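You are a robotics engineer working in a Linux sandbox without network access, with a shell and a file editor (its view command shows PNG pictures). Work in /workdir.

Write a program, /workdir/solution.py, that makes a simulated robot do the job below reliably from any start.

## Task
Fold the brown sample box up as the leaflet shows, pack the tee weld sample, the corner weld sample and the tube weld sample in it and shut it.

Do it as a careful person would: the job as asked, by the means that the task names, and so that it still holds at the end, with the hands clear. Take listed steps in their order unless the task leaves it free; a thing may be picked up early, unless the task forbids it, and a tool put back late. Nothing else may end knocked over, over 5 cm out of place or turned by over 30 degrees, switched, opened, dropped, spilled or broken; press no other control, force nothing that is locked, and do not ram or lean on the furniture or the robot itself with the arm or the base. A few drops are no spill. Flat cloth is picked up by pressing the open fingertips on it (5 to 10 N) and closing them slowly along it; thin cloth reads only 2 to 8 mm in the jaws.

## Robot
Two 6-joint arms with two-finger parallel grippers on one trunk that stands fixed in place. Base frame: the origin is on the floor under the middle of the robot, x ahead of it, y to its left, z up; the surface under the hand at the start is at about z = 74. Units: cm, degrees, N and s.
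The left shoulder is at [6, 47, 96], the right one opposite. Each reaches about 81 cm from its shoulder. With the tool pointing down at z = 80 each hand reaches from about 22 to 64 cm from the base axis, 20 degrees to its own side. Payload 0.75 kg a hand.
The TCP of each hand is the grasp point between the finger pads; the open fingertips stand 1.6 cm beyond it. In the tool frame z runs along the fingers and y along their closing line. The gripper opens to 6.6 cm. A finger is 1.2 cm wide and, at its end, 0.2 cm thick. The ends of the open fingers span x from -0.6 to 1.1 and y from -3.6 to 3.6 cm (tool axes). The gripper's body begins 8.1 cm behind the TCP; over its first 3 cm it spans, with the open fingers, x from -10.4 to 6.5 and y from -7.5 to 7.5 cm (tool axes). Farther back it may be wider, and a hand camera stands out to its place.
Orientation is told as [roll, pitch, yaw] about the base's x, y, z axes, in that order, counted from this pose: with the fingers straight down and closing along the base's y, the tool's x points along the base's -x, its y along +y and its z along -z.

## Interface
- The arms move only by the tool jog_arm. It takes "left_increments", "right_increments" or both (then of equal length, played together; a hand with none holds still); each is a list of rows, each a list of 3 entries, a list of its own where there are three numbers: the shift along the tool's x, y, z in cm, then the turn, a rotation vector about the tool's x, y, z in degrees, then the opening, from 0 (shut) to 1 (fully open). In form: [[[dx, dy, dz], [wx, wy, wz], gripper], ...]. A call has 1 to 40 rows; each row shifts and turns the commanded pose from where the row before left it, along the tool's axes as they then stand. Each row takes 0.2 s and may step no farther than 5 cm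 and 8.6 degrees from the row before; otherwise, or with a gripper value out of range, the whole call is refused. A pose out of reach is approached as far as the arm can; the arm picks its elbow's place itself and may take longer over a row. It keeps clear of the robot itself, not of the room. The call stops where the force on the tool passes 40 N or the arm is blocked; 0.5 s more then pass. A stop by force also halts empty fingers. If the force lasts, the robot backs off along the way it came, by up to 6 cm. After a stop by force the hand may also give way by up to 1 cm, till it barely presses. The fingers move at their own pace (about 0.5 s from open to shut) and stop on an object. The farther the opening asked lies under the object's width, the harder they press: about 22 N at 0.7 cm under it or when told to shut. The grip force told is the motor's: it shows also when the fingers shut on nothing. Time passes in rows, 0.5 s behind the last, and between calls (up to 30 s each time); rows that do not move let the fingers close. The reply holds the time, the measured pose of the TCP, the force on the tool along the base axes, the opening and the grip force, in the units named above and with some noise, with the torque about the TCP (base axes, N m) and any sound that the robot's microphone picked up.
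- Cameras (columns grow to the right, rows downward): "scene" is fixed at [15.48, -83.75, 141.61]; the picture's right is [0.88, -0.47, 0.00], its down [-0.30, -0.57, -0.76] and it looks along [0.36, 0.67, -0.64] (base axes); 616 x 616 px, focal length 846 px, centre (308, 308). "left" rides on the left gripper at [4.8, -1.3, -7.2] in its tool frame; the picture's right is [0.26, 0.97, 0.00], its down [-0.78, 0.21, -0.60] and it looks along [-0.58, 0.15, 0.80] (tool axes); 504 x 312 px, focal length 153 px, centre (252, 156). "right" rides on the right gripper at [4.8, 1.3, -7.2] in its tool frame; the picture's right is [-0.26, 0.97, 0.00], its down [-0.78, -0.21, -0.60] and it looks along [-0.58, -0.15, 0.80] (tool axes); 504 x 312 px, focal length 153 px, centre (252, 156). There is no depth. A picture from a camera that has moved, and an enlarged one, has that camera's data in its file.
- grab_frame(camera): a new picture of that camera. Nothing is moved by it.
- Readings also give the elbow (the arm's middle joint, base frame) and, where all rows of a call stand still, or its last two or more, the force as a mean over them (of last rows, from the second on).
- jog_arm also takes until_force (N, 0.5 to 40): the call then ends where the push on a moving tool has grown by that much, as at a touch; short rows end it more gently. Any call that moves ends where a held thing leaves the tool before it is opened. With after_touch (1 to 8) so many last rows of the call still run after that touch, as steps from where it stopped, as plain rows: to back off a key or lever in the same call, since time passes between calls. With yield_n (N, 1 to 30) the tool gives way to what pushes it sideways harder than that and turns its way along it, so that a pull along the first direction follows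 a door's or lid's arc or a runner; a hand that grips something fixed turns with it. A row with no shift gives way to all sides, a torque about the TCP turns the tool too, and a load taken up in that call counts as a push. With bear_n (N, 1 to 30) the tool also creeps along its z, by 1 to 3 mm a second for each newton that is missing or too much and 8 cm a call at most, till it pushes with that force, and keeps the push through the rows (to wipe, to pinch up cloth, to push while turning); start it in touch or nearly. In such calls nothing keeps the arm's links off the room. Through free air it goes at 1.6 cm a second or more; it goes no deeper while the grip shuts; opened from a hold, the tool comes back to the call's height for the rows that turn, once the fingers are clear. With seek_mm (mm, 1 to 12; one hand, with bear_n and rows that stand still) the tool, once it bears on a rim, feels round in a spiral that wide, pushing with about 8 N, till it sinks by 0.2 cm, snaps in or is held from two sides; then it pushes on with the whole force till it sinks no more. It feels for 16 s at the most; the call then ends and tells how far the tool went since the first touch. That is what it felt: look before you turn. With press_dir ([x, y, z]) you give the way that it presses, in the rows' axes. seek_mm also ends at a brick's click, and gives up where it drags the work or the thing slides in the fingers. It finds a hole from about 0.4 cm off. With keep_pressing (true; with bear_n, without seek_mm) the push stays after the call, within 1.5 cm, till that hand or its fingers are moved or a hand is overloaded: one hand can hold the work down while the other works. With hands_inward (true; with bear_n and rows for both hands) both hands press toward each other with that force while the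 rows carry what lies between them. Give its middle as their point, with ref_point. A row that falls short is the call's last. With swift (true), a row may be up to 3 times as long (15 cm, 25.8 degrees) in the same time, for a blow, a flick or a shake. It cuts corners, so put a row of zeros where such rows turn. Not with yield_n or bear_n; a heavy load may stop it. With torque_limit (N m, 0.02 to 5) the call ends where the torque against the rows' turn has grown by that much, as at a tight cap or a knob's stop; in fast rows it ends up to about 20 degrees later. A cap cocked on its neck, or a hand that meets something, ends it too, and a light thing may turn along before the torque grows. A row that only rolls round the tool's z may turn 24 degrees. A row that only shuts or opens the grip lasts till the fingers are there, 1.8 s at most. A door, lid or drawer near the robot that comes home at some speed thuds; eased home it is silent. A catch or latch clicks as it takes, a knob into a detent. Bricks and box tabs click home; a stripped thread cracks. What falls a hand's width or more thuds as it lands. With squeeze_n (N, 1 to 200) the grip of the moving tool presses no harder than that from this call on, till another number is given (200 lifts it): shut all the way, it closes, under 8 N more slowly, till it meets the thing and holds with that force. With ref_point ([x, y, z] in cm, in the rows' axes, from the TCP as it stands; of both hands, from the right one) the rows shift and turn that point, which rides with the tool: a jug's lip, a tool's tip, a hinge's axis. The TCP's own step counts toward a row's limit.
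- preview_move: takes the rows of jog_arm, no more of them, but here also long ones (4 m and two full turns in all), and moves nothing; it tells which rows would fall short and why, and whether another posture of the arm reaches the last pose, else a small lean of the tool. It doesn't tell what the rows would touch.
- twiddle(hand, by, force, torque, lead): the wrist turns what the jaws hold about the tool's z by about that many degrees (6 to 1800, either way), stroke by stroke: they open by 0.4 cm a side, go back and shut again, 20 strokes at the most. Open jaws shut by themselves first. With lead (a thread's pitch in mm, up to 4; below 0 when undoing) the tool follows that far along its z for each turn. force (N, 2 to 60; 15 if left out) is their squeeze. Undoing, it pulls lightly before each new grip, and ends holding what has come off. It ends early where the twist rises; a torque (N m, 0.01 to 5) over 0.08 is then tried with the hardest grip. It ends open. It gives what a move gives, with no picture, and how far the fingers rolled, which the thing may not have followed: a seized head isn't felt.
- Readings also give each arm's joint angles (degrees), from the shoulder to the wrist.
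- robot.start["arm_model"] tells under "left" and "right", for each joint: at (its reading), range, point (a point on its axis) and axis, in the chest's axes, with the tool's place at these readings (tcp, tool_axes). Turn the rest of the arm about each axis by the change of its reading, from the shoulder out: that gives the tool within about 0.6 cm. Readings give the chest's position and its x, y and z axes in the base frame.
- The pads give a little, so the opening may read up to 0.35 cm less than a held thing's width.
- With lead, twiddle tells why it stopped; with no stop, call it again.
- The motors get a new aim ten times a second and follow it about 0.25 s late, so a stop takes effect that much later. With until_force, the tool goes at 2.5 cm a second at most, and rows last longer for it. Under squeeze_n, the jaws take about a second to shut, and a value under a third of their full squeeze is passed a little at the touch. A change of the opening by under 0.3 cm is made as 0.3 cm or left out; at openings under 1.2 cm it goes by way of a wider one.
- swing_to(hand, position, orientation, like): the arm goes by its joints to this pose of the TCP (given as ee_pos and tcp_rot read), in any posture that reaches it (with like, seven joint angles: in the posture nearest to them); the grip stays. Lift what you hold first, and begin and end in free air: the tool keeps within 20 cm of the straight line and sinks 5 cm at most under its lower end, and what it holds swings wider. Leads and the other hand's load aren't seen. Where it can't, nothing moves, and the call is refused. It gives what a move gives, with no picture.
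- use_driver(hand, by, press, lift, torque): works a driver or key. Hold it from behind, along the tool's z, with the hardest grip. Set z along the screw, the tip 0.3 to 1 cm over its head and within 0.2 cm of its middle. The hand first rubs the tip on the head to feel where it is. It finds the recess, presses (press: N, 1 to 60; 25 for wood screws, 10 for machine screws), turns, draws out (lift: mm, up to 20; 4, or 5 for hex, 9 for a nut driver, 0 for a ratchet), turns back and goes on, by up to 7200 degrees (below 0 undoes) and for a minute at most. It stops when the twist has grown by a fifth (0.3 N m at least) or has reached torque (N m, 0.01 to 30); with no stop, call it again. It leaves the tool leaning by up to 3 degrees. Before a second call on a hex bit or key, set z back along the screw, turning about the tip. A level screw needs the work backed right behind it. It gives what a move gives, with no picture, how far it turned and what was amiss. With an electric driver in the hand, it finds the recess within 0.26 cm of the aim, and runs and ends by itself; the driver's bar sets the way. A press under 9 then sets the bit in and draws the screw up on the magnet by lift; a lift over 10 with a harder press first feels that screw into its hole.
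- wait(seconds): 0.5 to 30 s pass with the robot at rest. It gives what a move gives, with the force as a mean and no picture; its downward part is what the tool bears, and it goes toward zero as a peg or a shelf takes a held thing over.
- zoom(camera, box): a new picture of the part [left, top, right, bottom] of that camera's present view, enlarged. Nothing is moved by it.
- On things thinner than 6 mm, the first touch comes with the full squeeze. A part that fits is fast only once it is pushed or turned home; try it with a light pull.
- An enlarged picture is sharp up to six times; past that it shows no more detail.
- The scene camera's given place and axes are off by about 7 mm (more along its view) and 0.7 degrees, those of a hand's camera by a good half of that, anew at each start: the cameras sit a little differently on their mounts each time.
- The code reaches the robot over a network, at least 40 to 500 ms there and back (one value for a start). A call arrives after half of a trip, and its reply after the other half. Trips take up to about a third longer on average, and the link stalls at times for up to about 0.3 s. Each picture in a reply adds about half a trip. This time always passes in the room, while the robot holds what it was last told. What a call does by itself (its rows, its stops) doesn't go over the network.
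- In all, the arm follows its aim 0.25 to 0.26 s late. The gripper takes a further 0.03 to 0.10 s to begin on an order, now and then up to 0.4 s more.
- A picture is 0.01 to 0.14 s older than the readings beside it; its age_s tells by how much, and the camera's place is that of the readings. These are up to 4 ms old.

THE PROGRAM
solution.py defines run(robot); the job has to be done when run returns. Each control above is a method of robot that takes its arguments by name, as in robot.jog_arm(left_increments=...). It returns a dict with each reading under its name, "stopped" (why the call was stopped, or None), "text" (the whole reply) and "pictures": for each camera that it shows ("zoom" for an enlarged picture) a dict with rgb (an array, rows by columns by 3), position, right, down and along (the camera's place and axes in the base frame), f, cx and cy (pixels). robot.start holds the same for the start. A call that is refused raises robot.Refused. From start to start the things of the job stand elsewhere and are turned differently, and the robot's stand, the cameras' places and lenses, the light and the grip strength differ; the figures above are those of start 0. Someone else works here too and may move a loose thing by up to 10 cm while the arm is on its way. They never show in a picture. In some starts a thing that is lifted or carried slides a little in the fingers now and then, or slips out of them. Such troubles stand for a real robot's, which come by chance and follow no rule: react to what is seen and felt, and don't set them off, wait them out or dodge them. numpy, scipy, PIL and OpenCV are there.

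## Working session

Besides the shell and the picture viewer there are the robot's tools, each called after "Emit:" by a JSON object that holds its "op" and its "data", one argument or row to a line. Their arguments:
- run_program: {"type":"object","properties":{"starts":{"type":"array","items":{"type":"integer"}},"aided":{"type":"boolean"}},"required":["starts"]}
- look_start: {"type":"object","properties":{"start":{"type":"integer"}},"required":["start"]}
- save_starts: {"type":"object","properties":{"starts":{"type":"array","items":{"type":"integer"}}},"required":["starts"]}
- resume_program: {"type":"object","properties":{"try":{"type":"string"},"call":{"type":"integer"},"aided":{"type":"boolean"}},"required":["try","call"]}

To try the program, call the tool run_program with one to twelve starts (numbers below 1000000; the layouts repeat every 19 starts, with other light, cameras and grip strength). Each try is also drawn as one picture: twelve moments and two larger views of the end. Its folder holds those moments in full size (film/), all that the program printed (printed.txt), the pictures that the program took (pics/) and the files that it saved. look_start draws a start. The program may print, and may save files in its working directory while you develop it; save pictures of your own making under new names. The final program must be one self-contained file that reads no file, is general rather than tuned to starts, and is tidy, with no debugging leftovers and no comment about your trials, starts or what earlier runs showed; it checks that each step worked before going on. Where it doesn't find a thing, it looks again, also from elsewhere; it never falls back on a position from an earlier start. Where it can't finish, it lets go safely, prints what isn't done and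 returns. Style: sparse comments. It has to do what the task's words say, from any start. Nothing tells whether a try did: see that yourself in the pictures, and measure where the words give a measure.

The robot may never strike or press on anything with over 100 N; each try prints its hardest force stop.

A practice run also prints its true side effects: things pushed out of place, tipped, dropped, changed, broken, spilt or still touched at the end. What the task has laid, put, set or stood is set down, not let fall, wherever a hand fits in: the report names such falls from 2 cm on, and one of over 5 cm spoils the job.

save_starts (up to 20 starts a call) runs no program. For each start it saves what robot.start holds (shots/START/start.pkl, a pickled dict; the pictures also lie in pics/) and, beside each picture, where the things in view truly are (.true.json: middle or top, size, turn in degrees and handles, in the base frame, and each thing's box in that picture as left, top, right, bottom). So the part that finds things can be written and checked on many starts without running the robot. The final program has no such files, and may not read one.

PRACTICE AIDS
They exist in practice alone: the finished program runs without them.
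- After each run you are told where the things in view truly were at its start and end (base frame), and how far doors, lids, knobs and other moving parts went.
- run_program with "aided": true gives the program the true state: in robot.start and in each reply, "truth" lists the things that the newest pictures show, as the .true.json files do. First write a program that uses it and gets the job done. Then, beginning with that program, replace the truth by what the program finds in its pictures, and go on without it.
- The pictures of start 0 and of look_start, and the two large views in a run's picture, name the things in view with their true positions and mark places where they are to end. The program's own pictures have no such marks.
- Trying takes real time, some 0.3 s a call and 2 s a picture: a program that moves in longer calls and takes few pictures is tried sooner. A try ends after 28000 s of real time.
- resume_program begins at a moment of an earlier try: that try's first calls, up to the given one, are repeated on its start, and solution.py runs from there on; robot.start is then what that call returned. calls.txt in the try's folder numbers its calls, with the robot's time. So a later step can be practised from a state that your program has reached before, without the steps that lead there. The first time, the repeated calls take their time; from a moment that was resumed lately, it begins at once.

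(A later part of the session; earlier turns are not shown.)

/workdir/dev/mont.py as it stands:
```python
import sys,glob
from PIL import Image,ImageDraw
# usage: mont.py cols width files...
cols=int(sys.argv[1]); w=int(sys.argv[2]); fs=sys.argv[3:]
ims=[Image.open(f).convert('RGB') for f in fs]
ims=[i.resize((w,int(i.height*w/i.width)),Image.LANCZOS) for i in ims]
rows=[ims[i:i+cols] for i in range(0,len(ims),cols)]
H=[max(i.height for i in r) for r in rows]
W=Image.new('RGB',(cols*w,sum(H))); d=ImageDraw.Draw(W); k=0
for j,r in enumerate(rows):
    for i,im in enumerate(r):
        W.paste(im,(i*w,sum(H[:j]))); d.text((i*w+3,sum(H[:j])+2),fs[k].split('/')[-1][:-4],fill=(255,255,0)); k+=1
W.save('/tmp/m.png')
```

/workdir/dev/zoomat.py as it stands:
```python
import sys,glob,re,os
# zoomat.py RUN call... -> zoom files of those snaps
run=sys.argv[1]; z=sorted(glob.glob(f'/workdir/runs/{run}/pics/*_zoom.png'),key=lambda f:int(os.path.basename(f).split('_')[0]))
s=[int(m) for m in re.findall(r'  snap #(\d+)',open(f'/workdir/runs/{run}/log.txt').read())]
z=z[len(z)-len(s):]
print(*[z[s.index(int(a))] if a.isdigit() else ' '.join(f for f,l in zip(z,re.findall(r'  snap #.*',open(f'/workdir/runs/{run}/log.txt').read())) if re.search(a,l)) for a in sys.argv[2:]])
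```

```bash
cd /workdir && cut -c1-230 runs/109_start217/log.txt | sed -n '141,200p' | sed -E 's/lbe=[0-9\/]+ rbe=[0-9\/]+ //'; echo; cut -c1-250 runs/109_start219/log.txt | grep -v "sample?" | sed -n '1,75p'
```

```text
  STOP 296 stopped in row 4 (right hand): the force on the tool passed its limit at 40 N (the readings are from after the stop); th
TROUBLE lock the front wall a hand was stopped: stopped in row 4 (right hand): the force on the tool passed its limit at 40 N (the readings are from after the stop); the commanded pose is now the measured one
  snap #297 t=425  ls=76/76 rs=79/92 lfe=89/92 rfe=94/90 fw=51/90 wt=0/18 iw=0/47 [ 40.2  -1.7 -47.5] err[-0.1 -0.3 -0.5]
  look #303 t=432  513/39 ls=77/76 rs=80/92 lfe=89/90 rfe=94/88 fw=59/53 wt=21/18 iw=45/47 [ 41.8  -0.  -45.9] err[-0.3 -0.7 -0.9]
drag {'left': array([-6., 17.]), 'right': array([0., 3.])} [ 39.5  -2.5 -44. ]
  look #307 t=437  386/36 ls=78 rs=88/92 lfe=89 rfe=94/88 fw=54/53 wt=22/18 iw=44/47 [ 41.9   0.2 -46.2] err[-0.2 -0.5 -1.2]
  misses [0.91 0.37 0.  ] [0.42 0.7  0.  ]
  misses [0.93 0.45 0.  ] [0.27 0.53 0.  ]
  misses [0.57 0.46 0.  ] [-0.19 -0.02  0.  ]
  look #317 t=449  492/2 ls=79 rs=95/92 lfe=89/90 rfe=94/88 fw=51/51 wt=24/18 iw=44/46 [ 39.9  -2.2 -44.7] err[-0.1 -0.4 -0.7]
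  dragged 3.67 0.47 11
STEP lock the front wall 1
share ((3.0), 'right', (90, 30, -45), (270, 30, -45))
  look #321 t=454  362/34 ls=81/76 rs=97/92 lfe=88/90 rfe=94/88 fw=47/51 wt=26/18 iw=45/46 [ 39.8  -2.1 -45.2] err[-0.2 -0.3 -1.2]
  look #326 t=460  412/28 ls=81/76 rs=98/92 lfe=88/90 rfe=93/88 fw=48/51 wt=26/18 iw=45/46 [ 39.7  -2.  -45.5] err[-0.2 -0.3 -0.5]
share ((2.4564365335355234), 'right', (Plane((2.0), -1, -20),), ((2, 4), 40, 30, 45))
  look #330 t=462  387/26 ls=81/76 rs=96/92 lfe=88/90 rfe=94/88 fw=54/51 wt=19/18 iw=46/46 [ 39.8  -2.1 -45.2] err[-0.1 -0.4 -0.2]
  snap #335 t=470 up [0.12 0.02 0.19] ls=81/76 rs=96/92 lfe=88/93 rfe=94/95 fw=54/91 wt=19/18 iw=46/46 [ 39.9  -1.7 -45.2] err[ 0.  -0.3 -0.2]
  snap #337 t=473 over [0.21 0.69 1.12] -0.05 ls=81/76 rs=96/92 lfe=88/93 rfe=94/90 fw=54/90 wt=19/24 iw=46/48 [ 40.2  -1.4 -45.2] err[ 0.  -0.3 -1.2]
  snap #339 t=475 half [0.18 1.42 2.73] 0.1 ls=81/77 rs=96/91 lfe=88/99 rfe=94/131 fw=54/92 wt=19/35 iw=46/57 [ 40.2  -1.3 -45.2] err[ 0.  -0.2 -1.2]
  STOP 340 stopped in row 4 (right hand): the force on the tool passed its limit at 40 N (the readings are from after the stop); th
TROUBLE lock the front wall a hand was stopped: stopped in row 4 (right hand): the force on the tool passed its limit at 40 N (the readings are from after the stop); the commanded pose is now the measured one
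  snap #341 t=476  ls=81/77 rs=96/91 lfe=88/95 rfe=94/94 fw=54/91 wt=19/30 iw=46/63 [ 40.2  -1.3 -45.2] err[ 0.  -0.2 -1.2]
  look #347 t=484  416/224 ls=79/76 rs=96 lfe=88/90 rfe=94/88 fw=78/53 wt=6/19 iw=48/47 [ 41.6  -0.8 -40.2] err[-1.2 -1.9 -0.2]
  look #347 t=484 WIDE 617/1 ls=79/76 rs=96 lfe=88/90 rfe=94/88 fw=53/53 wt=25/19 iw=43/47 [ 42.7   0.6 -40.2] err[-0.1 -0.5 -0.2]
drag {'left': array([ 6., 17.]), 'right': array([-0.,  3.])} [ 39.5  -2.5 -44. ]
  look #351 t=491  427/3 ls=81 rs=95/91 lfe=88 rfe=94/88 fw=52/53 wt=25/19 iw=42/47 [ 42.7   0.6 -40.1] err[-0.1 -0.5 -0.1]
  misses [1.01 0.89 0.  ] [0.16 0.61 0.  ]
  misses [0.9  1.01 0.  ] [0.13 0.6  0.  ]
  misses [0.74 0.89 0.  ] [-0.16  0.11  0.  ]
  look #361 t=502  483/3 ls=79 rs=95/91 lfe=88/90 rfe=94/87 fw=50/50 wt=27/19 iw=41/46 [ 40.5  -1.8 -42.5] err[-0.1 -0.5 -0.5]
  dragged 4.46 1.24 11
STEP lock the front wall 2
share ((2.999926144101129), 'right', (315, 30, -45), (270, 30, 45))
  look #365 t=508  506/26 ls=79/76 rs=94/91 lfe=88/90 rfe=94/87 fw=50/50 wt=27/19 iw=39/46 [ 40.6  -1.7 -42.5] err[-0.  -0.4 -0.5]
  look #370 t=513  535/20 ls=80/76 rs=96/92 lfe=88/90 rfe=94/88 fw=49/50 wt=28/19 iw=39/46 [ 40.8  -1.8 -42.4] err[-0.1 -0.5 -0.4]
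share ((2.5044576624574586), 'right', (Plane((2.0), -1, -20),), ((2, 4), 40, 30, 45))
  look #374 t=517  323/34 ls=79/76 rs=95/92 lfe=88/90 rfe=94/88 fw=54/50 wt=23/19 iw=40/46 [ 40.8  -1.7 -42.5] err[-0.1 -0.4 -0.5]
  snap #379 t=525 up [ 0.53  0.05 -0.04] ls=79/76 rs=95/92 lfe=88 rfe=94/91 fw=54/91 wt=23/19 iw=40/46 [ 40.8  -1.1 -42.5] err[-0.1 -0.1 -0.5]
  snap #381 t=527 over [0.5  0.57 1.01] -0.11 ls=79/76 rs=95/92 lfe=88 rfe=94/90 fw=54/89 wt=23/24 iw=40/48 [ 41.1  -0.7 -42.5] err[-0.2 -0.1 -1.5]
  snap #383 t=530 half [0.49 1.51 2.71] 0.16 ls=79/77 rs=95/91 lfe=88 rfe=94/131 fw=54/92 wt=23/35 iw=40/58 [ 41.1  -0.7 -42.5] err[-0.2 -0.1 -1.5]
  STOP 384 stopped in row 4 (right hand): the force on the tool passed its limit at 40 N (the readings are from after the stop); th
TROUBLE lock the front wall a hand was stopped: stopped in row 4 (right hand): the force on the tool passed its limit at 40 N (the readings are from after the stop); the commanded pose is now the measured one
  snap #385 t=531  ls=79/78 rs=95/91 lfe=88 rfe=94/109 fw=54/92 wt=23/33 iw=40/62 [ 41.1  -0.7 -42.5] err[-0.2 -0.1 -1.5]
  look #391 t=538  612/1 ls=79/76 rs=96 lfe=88/90 rfe=94/88 fw=53/53 wt=18/19 iw=51/47 [ 43.   -0.1 -37. ] err[-0.  -0.5 -0. ]
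drag {'left': array([ 6., 17.]), 'right': array([0., 3.])} [ 39.5  -2.5 -44. ]
  look #395 t=543  433/7 ls=78 rs=97/91 lfe=88 rfe=94/88 fw=53/53 wt=19/19 iw=51/47 [ 43.   -0.1 -37.2] err[-0.  -0.5 -0.2]
  misses [0.43 0.03 0.  ] [0.17 0.62 0.  ]
  misses [0.35 0.13 0.  ] [0.04 0.36 0.  ]
  misses [0.21 0.23 0.  ] [-0.15  0.06  0.  ]
  look #405 t=554  464/2 ls=79/76 rs=96/91 lfe=88 rfe=94/88 fw=51/51 wt=21/19 iw=51/46 [ 39.6  -3.1 -41.9] err[-0.1 -0.5  0.1]
  dragged 4.22 0.7 11
STEP lock the front wall 3
share ((2.3750440267869024), 'right', (225, 30, -45), (270, 30, -45))
  look #409 t=559  385/24 ls=81/76 rs=98/91 lfe=88/89 rfe=93/88 fw=51/51 wt=22/19 iw=51/46 [ 39.5  -3.  -42.1] err[-0.2 -0.4 -0.1]
  look #414 t=564  402/31 ls=83/76 rs=98/92 lfe=88/89 rfe=93/88 fw=50/51 wt=24/19 iw=51/46 [ 39.6  -2.9 -42.2] err[-0.2 -0.3 -0.2]
share ((1.9424749739381635), 'right', (Plane((2.0), -1, -20),), ((-2, 4), 40, 30, 45))
  look #418 t=568  439/18 ls=80/76 rs=96/92 lfe=88/89 rfe=93/88 fw=54/51 wt=15/19 iw=51/46 [ 39.7  -3.  -42.1] err[-0.1 -0.4 -0.1]
  snap #423 t=575 up [0.3  0.17 0.19] ls=80/76 rs=96/92 lfe=88/93 rfe=93/91 fw=54/91 wt=15/19 iw=51/46 [ 39.6  -2.5 -42.1] err[-0.3 -0.3 -1.1]
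  snap #425 t=578 over [0.44 1.11 1.25] -0.04 ls=80/76 rs=96/92 lfe=88/92 rfe=93/90 fw=54/89 wt=15/24 iw=51/49 [ 39.9  -2.1 -42.1] err[-0.5 -0.2 -3.1]

leaflet [  0.91  55.    35.5   74.   -39.  ]
survey 8 0.0
calibrated 18.39 of 168 [ 1.1  -0.6   0.99 -0.98  0.71  0.82  0.87  0.13 -0.1   0.35 -0.6  -0.31 -0.25  0.18 -0.1   2.29 -2.1   3.02  0.17 -0.21 -0.05 -0.08 -0.5  -0.05  1.03 -0.13  0.53]
  spotted #21 t=26 tee [ 35.4  35.  124. ] err[-0.5  0.5  0. ] tube [53.1 -4.9 82. ] err[  0.3   0.6 177. ] corner [ 24.3  32.  266. ] err[ -0.3   0.4 362. ]
place ears ((-1.7120963451606181), array([ 36. ,  11.5, -54. ]))
place front ((1.344127410141512), array([ 43.5,   1.5, -52. ]))
place roll ((1.5714285714285714), array([ 39.5,   0.5, -44. ]))
place back ((1.5835697180298638), array([ 38.,   0., -36.]))
place leaves ((0.22828343354905245), array([ 35.5,   3. , -12. ]))
place lid ((1.2144422349209127), array([ 36.5,   0.5, -39. ]))
CHECKPOINT survey #21 t=26 real 90
STEP put the tube sample aside 0
transfer tube ('right', ((((32.968203590350114), (2.512744653346118), (145.47005485882778)), []), 135, (-28, 0)))
  spotted #25 t=54 tube [53.1 -4.9 84. ] err[  0.3   0.6 179. ]
  gap 2.35
  gap 2.35
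  gap 2.35
  gap 2.35
  spotted #34 t=70 tube [ 57.2 -14.9  84. ] err[  0.3   0.7 180. ]
CHECKPOINT cleared #34 t=70 real 129
STEP bring the box within reach 0
drag {'left': array([-6., 17.]), 'right': array([ 6. , -7.6])} [ 36.   11.5 -54. ]
  look #38 t=73  555/13 [ 40.5  13.3 -63.5] err[-0.1  0.4  0.5]
  misses [ 0.27 -0.13  0.  ] [0.32 0.43 0.  ]
  misses [ 0.25 -0.14  0.  ] [0.16 0.09 0.  ]
  misses [ 0.25 -0.14  0.  ] [0.16 0.09 0.  ]
  look #46 t=85  450/4 [ 35.9  11.6 -55.8] err[-0.1  0.4  1.2]
  dragged 4.8 0.59 7
survey 8 0.0
calibrated 24.82 of 216 [ 1.05 -0.47  0.87 -1.05  0.58  1.    0.86  0.11 -0.17  0.37 -0.41 -0.36 -0.29 -0.06  0.23  2.41 -2.22  3.08  0.14 -0.23 -0.05 -0.14 -0.34 -0.09 -0.01 -0.07 -0.14  0.1   0.03 -0.19]
CHECKPOINT prepare #67 t=111 real 175
STEP fold a side up 0
share ((2.806658151171625), 'right', (Plane((9.15), 1, 20),), ((-6, 0), 40, -60, 45))
  look #71 t=117  330/16 [ 36.   11.5 -56.1] err[0.  0.3 0.9]
table 0.13 0.65 edge [4.13 0.13]
  snap #79 t=134 lifted [ 35.8  12.1 -56.1] err[-0.1  0.4  0.9]
  look #83 t=136  331/13 rs=-2/0 [ 35.9  12.  -56.2] err[-0.   0.3  0.8]
STEP fold a side up 1
share ((2.6362039903876173), 'right', (Plane((9.15), 1, 20),), ((-6, 0), 40, -60, 45))
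  look #87 t=138  330/10 rs=-2/0 [ 35.9  12.  -56.2] err[-0.   0.3  0.8]
table 0.14 0.65 edge [3.97 0.14]
  snap #93 t=151 lifted rs=-2/0 [ 35.7  12.2 -56.2] err[0.  0.4 0.8]
  look #97 t=153  328/19 rs=-3/0 [ 35.7  12.1 -56.6] err[0.  0.3 0.4]
STEP fold a side up 2
share ((2.635089507613298), 'right', (Plane((9.15), 1, 20),), ((-6, 0), 40, -60, 45))
  look #101 t=155  323/12 rs=-2/0 [ 35.7  12.1 -56.8] err[0.  0.3 0.2]
table 0.11 0.65 edge [3.97 0.12]
  snap #107 t=169 lifted rs=-2/0 [ 35.7  12.2 -56.8] err[0.1 0.3 1.2]
  look #111 t=171  325/14 rs=-2/0 [ 35.6  12.2 -56.9] err[0.  0.3 1.1]
STEP fold a side up 3
share ((2.5983120523920427), 'right', (Plane((9.15), 1, 20),), ((-6, 0), 40, -60, 45))
  look #115 t=173  323/10 rs=-2/0 [ 35.6  12.2 -57.1] err[0.  0.3 0.9]
table 0.12 0.65 edge [3.94 0.11]
  STOP 119 stopped in row 7 (right hand): the arm was blocked (hand on something outside); the commanded pose is now the measured o
TROUBLE fold a side up a hand was stopped: stopped in row 7 (right hand): the arm was blocked (hand on something outside); the commanded pose is now the measured one
  snap #120 t=182  rs=-2/0 [ 35.6  12.3 -57.1] err[ 0.   0.3 -0.1]
  look #126 t=190  601/3 rs=1 [ 35.5  12.5 -56.8] err[-0.1  0.4  0.2]
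STEP fold a side up 4
share ((2.2568717296019547), 'right', (Plane((9.15), 1, 20),), ((-6, 0), 40, -90, 0))
  look #130 t=194  358/17 [ 35.6  12.4 -56.8] err[-0.   0.3  0.2]
  STOP 135 stopped in row 6 (right hand): the arm was blocked (hand on something outside); the commanded pose is now the measured o
TROUBLE fold a side up a hand was stopped: stopped in row 6 (right hand): the arm was blocked (hand on something outside); the commanded pose is now the measured one
  snap #136 t=204  [ 35.5  12.7 -56.8] err[-0.  -0.   0.2]
  look #142 t=213  613/3 rs=2 [ 35.4  13.1 -56.5] err[-0.   0.4  0.5]
STEP fold a side up 5
share ((2.1350640552076925), 'right', (Plane((9.15), 1, 20),), ((-6, 0), 40, -90, 0))
  look #146 t=217  361/19 rs=2/0 [ 35.4  13.  -56.5] err[0.  0.3 0.5]
  STOP 151 stopped in row 6 (right hand): the arm was blocked (hand on something outside); the commanded pose is now the measured o
TROUBLE fold a side up a hand was stopped: stopped in row 6 (right hand): the arm was blocked (hand on something outside); the commanded pose is now the measured one
  snap #152 t=227  rs=2/0 [ 35.5  13.1 -56.5] err[ 0.3 -0.3  0.5]
  look #158 t=236  615/3 rs=1 [ 35.1  13.8 -56.7] err[-0.1  0.4  0.3]
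STEP fold a side up 6
share ((1.7901505609863477), 'right', (Plane((9.15), 1, 20),), ((-6, 0), 40, -30, 0))
  look #162 t=240  400/11 rs=-2/0 [ 35.2  13.7 -56.5] err[-0.   0.3  0.5]
  STOP 167 stopped in row 6 (right hand): the arm was blocked (hand on something outside); the commanded pose is now the measured o
```

```bash
cd /workdir && cat src/b_arm.py
```

```text
# ---------------------------------------------------------------- arms

DOWN = np.diag([-1., 1., -1.])
UPPER, UPPER_BEND, FORE, WRIST = 30.59, 11.23, 30.0, 19.98
TIP = vec(0.45, 0, 1.61)
SPAN = 6.6
FRICTION = vec(0.28, 0.7, 0.55, 0.1, 0.13, 0.24)
STIFFNESS = vec(43, 265, 227, 10, 37, 10.4)
LIMITS = np.array([[-170, 170], [-100, 68], [25, 174], [-170, 170], [12, 123], [-171, 171]])
FINGER_BALLS = np.array([(0, 0, -1.2, 0.8), (-0.1, 0.2, -3.2, 1.5), (-0.4, 0.6, -6.2, 2.7)])
RAIL_BALLS = np.array([(-0.7, 6, -10, 2.6), (-0.7, 2.4, -10, 2.9)])
HAND_BALLS = np.r_[FINGER_BALLS, FINGER_BALLS * [1, -1, 1, 1], RAIL_BALLS, RAIL_BALLS * [1, -1, 1, 1],
                   [(-0.7, 0, -13.4, 3.3), (4.3, 0, -9, 2.1), (-8.7, 0, -13.2, 3.2), (-4.5, 0, -14.5, 2.3), (-0.45, 0, -17, 3.6), (-0.45, 0, -21.6, 3.6)]]
JAW_SHIFTS = np.outer(np.repeat([1, -1, 0], [3, 3, 10]), (0, SPAN / 2, 0))


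class Arm:
    """Kinematics and state of one arm. Poses are those of the middle of the fingertips."""

    def __init__(self, name, reading):
        self.name = name
        self.side = 1 if name == 'left' else -1
        self.shoulder = np.add(reading['chest position'], reading['arm_model'][name]['point'][1])
        self.offset, self.mount, self.drift = np.zeros((3, 6))
        self.read(reading)
        picture, (p, R) = reading['pictures'][name], self.told
        self.camera = ((picture['position'] - p) @ R - TIP, R.T @ np.stack([picture[k] for k in ('right', 'down', 'along')], 1))
        self.grip = min(1., self.gap / SPAN)
        self.resume()

    def read(self, r):
        a, s = r[self.name + '_joint angles'], -self.side
        rough = vec(s * a[0], a[1], a[3], s * a[4], a[5], s * a[6])
        R = Rotation.from_euler('xyz', r[self.name + '_tcp_rot'], degrees=True).as_matrix() @ DOWN
        self.told = (vec(*r[self.name + '_ee_pos']), R)
        fine = self.ik(self.told[0] + R @ TIP, R, rough)
        self.q = fine if fine is not None and np.abs(fine - rough).max() < 0.4 else rough
        self.gap = r[self.name + '_finger_gap']
        self.force = vec(*r[self.name + '_wrist_force'])

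    def chain(self, q):
        q = np.moveaxis(q, -1, 0)
        A = rz(q[0])
        elbow = self.shoulder + (A @ ry(q[1] + UPPER_BEND))[..., 2] * UPPER
        F = A @ ry(q[1] + q[2] - 90)
        return elbow, elbow + F[..., 0] * FORE, F @ rx(q[3]) @ ry(q[4]) @ rx(q[5]) @ ry(90)

    def fk(self, q):
        _, wrist, R = self.chain(q)
        return wrist + R @ (TIP + [0, 0, WRIST]), R

    def pose(self):
        return self.fk(self.q + self.offset)

    def solve(self, p, R):
        """The joint angles for poses, with the wrist bent the usual way; NaN where out of reach."""
        d = p - R @ (TIP + [0, 0, WRIST]) - self.shoulder
        far = np.where((length(d) > 8) & (length(d) < UPPER + FORE - 0.002), length(d), np.nan)
        waist = np.degrees(np.arctan2(d[..., 1], d[..., 0]))
        upper = np.degrees(np.arctan2(length(d[..., :2]), d[..., 2]) - np.arccos((UPPER**2 + far**2 - FORE**2) / (2 * UPPER * far)))
        bend = 180 - np.degrees(np.arccos((UPPER**2 + FORE**2 - far**2) / (2 * UPPER * FORE)))
        M = (rz(waist) @ ry(upper + bend - 90)).swapaxes(-1, -2) @ R @ ry(-90)
        wrist = np.arctan2(M[..., 1, 0], -M[..., 2, 0]), np.arccos(M[..., 0, 0].clip(-1, 1)), np.arctan2(M[..., 0, 1], M[..., 0, 2])
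        return np.stack([waist, upper - UPPER_BEND, bend + UPPER_BEND, *np.degrees(wrist)], -1)

    def ik(self, p, R, near):
        """The joint angles for a pose that lie nearest to the given ones, or None."""
        q = self.solve(p, R)
        options = [near + wrap(o - near) for o in (q, q * [1, 1, 1, 1, -1, 1] + [0, 0, 0, 180, 0, 180])]
        return None if np.isnan(q).any() else min(options, key=lambda o: np.abs(o - near).sum())

    def ease(self, q):
        """How many degrees postures stay away from the joints' ends and from a stretched arm or wrist."""
        return np.nan_to_num(np.minimum(q - LIMITS[:, 0], LIMITS[:, 1] - q).min(-1), nan=-99)

    def balls(self, q, grip):
        elbow, wrist, R = (a[..., None, :] if i < 2 else a for i, a in enumerate(self.chain(q)))
        hand = HAND_BALLS[:, :3] + np.multiply.outer(grip, JAW_SHIFTS) + TIP + [0, 0, WRIST]
        centres = np.concatenate([wrist + hand @ R.swapaxes(-1, -2), wrist + (elbow - wrist) * vec(0.25, 0.5, 0.75, 1)[:, None]], -2)
        return np.concatenate([centres, np.ones_like(centres[..., :1]) * np.r_[HAND_BALLS[:, 3], [4.5] * 4][:, None]], -1)

    def commanded(self, q, push):
        bend = self.give(q, push) * (length(push) > 4)[..., None] if push.any() else 0
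        return q - self.offset + bend + [0, -1, -0.5, 0, 0, 0]

    def bodies(self, q, grip, push=np.zeros(3)):
        """The arm's balls where it truly is, and where its command puts it for the robot's own guard."""
        return np.stack([self.balls(q, grip), self.balls(self.commanded(q, push), grip)], -3)

    def give(self, q, push):
        """How far the joints yield when the fingertips push with this force."""
        tips = self.fk(q[..., None, :] + 0.01 * np.eye(7, 6))[0]
        levers = (tips[..., :6, :] - tips[..., 6:, :]) / np.radians(0.01) / 100
        return np.degrees((levers * push[..., None, :]).sum(-1) / STIFFNESS)

    def trail(self, q):
        """How far the command has to lead the joints, for their weight and for their friction on the present heading."""
        elbow, wrist, R = self.chain(q)
        load = (1.5 * (elbow - self.shoulder) + wrist - elbow + 5 * R[:, 2]) @ rz(q[0])[:, 0] / 40 - 1.37
        sag = vec(0, -1.15 - 0.7 * load, -0.45, np.cross(R[:, 2], UP) @ (wrist - elbow) / 21, 0, 0)
        return sag + self.drift + (FRICTION + vec(0, 0.5 * load, 0, 0, 0, 0)) * self.heading

    def orders(self, path, gently=False):
        """The poses to command for a path, with the joints' sag, friction and give made up for."""
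        q, out = self.q, []
        for p, R, grip, push in path:
            want = self.ik(p, R, q + self.offset)
            bend = self.give(want, push) if push.any() else np.zeros(6)
            want = want - self.offset
            drive = want - q + (bend - self.bend) * (np.abs(want - q) < 0.03) * ((FRICTION < 0.3) | (np.linalg.norm(push) > 8))
            swing = 0.25 if gently else 2
            self.heading = np.clip(self.heading + np.clip(drive / 0.06, -swing, swing), -1, 1)
            q, self.bend, self.push, self.goal, self.grip = want, bend, push, (p, R), grip
            P, Q = self.fk(q + bend + self.trail(q))
            out.append((P - Q @ TIP, Q, grip))
        return out

    def rows(self, orders):
        out = []
        for P, Q, grip in orders:
            p, R = self.cmd
            out.append([(R.T @ (P - p)).tolist(), turn_of(R.T @ Q).tolist(), float(grip)])
            self.cmd = (P, Q)
        return out

    def resume(self):
        self.cmd, self.goal, self.heading = self.told, self.pose(), np.zeros(6)
        self.push, self.bend = np.zeros(3), np.zeros(6)

    def lag(self):
        q = self.ik(self.cmd[0] + self.cmd[1] @ TIP, self.cmd[1], self.q)
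        return np.zeros(6) if q is None else q - self.q

    def learn_sag(self, before):
        moved = (np.abs(self.q - before) > 1.0) & (np.abs(self.heading) > 0.99)
        self.drift = self.drift + 0.4 * moved * np.clip(self.lag() - self.trail(self.q), -1, 1)


class Rig:
    def __init__(self, robot):
        self.robot = robot
        self.arms = {h: Arm(h, robot.start) for h in HANDS}
        self.reply, self.heard, self.carrying, self.adrift = robot.start, '', None, False

    def __getitem__(self, hand):
        return self.arms[hand]

    def take(self, reply):
        self.reply = reply
        self.heard += ' '.join(re.findall(r'heard:(.*)', reply['text']))
        for arm in self.arms.values():
            arm.read(reply)

    def move(self, ways, step=1.5, spin=6., free=False, rest=0, **options):
        """Moves the hands together through their waypoints (p, R, opening, push); None keeps a value."""
        last = {h: (*self[h].goal, self[h].grip, self[h].push) for h in ways}
        paths = {h: [] for h in ways}
        for k in range(max(map(len, ways.values()))):
            ends, n = {}, 1
            for h, way in ways.items():
                point = tuple(way[k]) if k < len(way) else ()
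                ends[h] = [old if new is None else new for old, new in zip(last[h], (point + (None,) * 4))]
                n = max(n, int(np.ceil(max(np.linalg.norm(ends[h][0] - last[h][0]) / step,
                                           np.linalg.norm(turn_of(last[h][1].T @ ends[h][1])) / spin,
                                           np.linalg.norm(ends[h][3] - last[h][3]) / 3))))
            for h, (P, Q, G, F) in ends.items():
                p, R, g, f = last[h]
                w = turn_of(R.T @ Q)
                paths[h] += [(p + (P - p) * t, R @ turn(w * t), g + (G - g) * t, f + (F - f) * t)
                             for t in np.arange(1, n + 1) / n]
                last[h] = (P, Q, G, F)
        return self.play({h: path + path[-1:] * rest for h, path in paths.items()}, free, **options)

    def play(self, paths, free=False, gently=False, **options):
        before = {h: self[h].q for h in paths}
        if any(np.isnan(self[h].solve(*map(np.array, list(zip(*path))[:2]))).any() for h, path in paths.items()):
            raise Trouble('a hand cannot reach that far')
        orders = {h: self[h].orders(path, gently) for h, path in paths.items()}
        while any(orders.values()):
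            standing = {h: (*self[h].cmd, self[h].grip) for h in HANDS}
            try:
                self.take(self.robot.jog_arm(**{h + '_increments': self[h].rows(todo[:40]) for h, todo in orders.items()}, **options))
            except self.robot.Refused as refusal:
                for h in HANDS:
                    self[h].cmd, self[h].goal = standing[h][:2], self[h].pose()
                raise Trouble('a move was refused: %s' % refusal)
            stop = self.reply['stopped']
            if stop and 'left the tool' in stop and not self.carrying:
                orders = self.catch_up(orders, standing, int(re.search(r'row (\d+)', stop).group(1)) - 1)
            elif stop or 'out of reach' in self.reply['text']:
                for arm in self.arms.values():
                    arm.resume()
                self.adrift = not stop
                raise Trouble('a hand was stopped: %s' % (stop or 'out of reach'))
            else:
                orders = {h: todo[40:] for h, todo in orders.items()}
        for h in paths if free else ():
            self[h].learn_sag(before[h])

    def catch_up(self, orders, standing, done):
        """The orders left after a stop, which has set both commands to the measured poses."""
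        count = len(next(iter(orders.values()))) - done
        rest = {h: orders[h][done:] if h in orders else [standing[h]] * count for h in HANDS}
        for h, todo in rest.items():
            (p, R), (P, Q, grip) = self[h].told, todo[0]
            self[h].cmd = (p, R)
            todo[:0] = [(p + (P - p) * t, R @ turn(turn_of(R.T @ Q) * t), grip) for t in (0.25, 0.5, 0.75)]
        return rest

    def restate(self):
        """Gives the commanded poses anew, which are not known after a move has fallen short."""
        for h, arm in self.arms.items():
            turned = Rotation.from_matrix(arm.cmd[1] @ DOWN).as_euler('xyz', degrees=True)
            try:
                self.take(self.robot.swing_to(hand=h, position=arm.cmd[0].tolist(), orientation=turned.tolist(), like=list(self.reply[h + '_joint angles'])))
            except self.robot.Refused:
                return
        self.adrift = False

    def wait(self, seconds):
        self.take(self.robot.wait(seconds=seconds))
```

```bash
cd /workdir && cut -c1-250 runs/109_start219/log.txt | grep -v "sample?" | sed -n '76,110p' | grep -E "share|table|STOP"; python3 dev/mont.py 3 480 $(python3 dev/zoomat.py 109_start219 79 93 107 120 136 152); grep -E "^(76|77|78|118|119|133|134|135) " runs/109_start219/calls.txt | cut -c1-300; ls runs/109_start219 | head -30
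```

```text
share ((2.270352107159969), 'right', (Plane((9.15), -1, 20),), ((-6, 0), 40, -30, 225))
  STOP 197 stopped in row 6 (right hand): the arm was blocked (hand on something outside); the commanded pose is now the measured o
share ((1.9408203998278353), 'right', (Plane((9.15), 1, 20),), ((-6, 0), 40, -90, 0))
  STOP 213 stopped in row 6 (right hand): the arm was blocked (hand on something outside); the commanded pose is now the measured o
76 126.2 s jog_arm
77 129.3 s jog_arm
78 133.6 s jog_arm
118 179.6 s jog_arm
119 181.8 s jog_arm
133 200.7 s jog_arm
134 202.3 s jog_arm
135 204.3 s jog_arm
calls.txt
ck_cleared.pkl
ck_prepare.pkl
ck_survey.pkl
film
film.png
log.txt
looks.pkl
pics
printed.txt
solution.py
```

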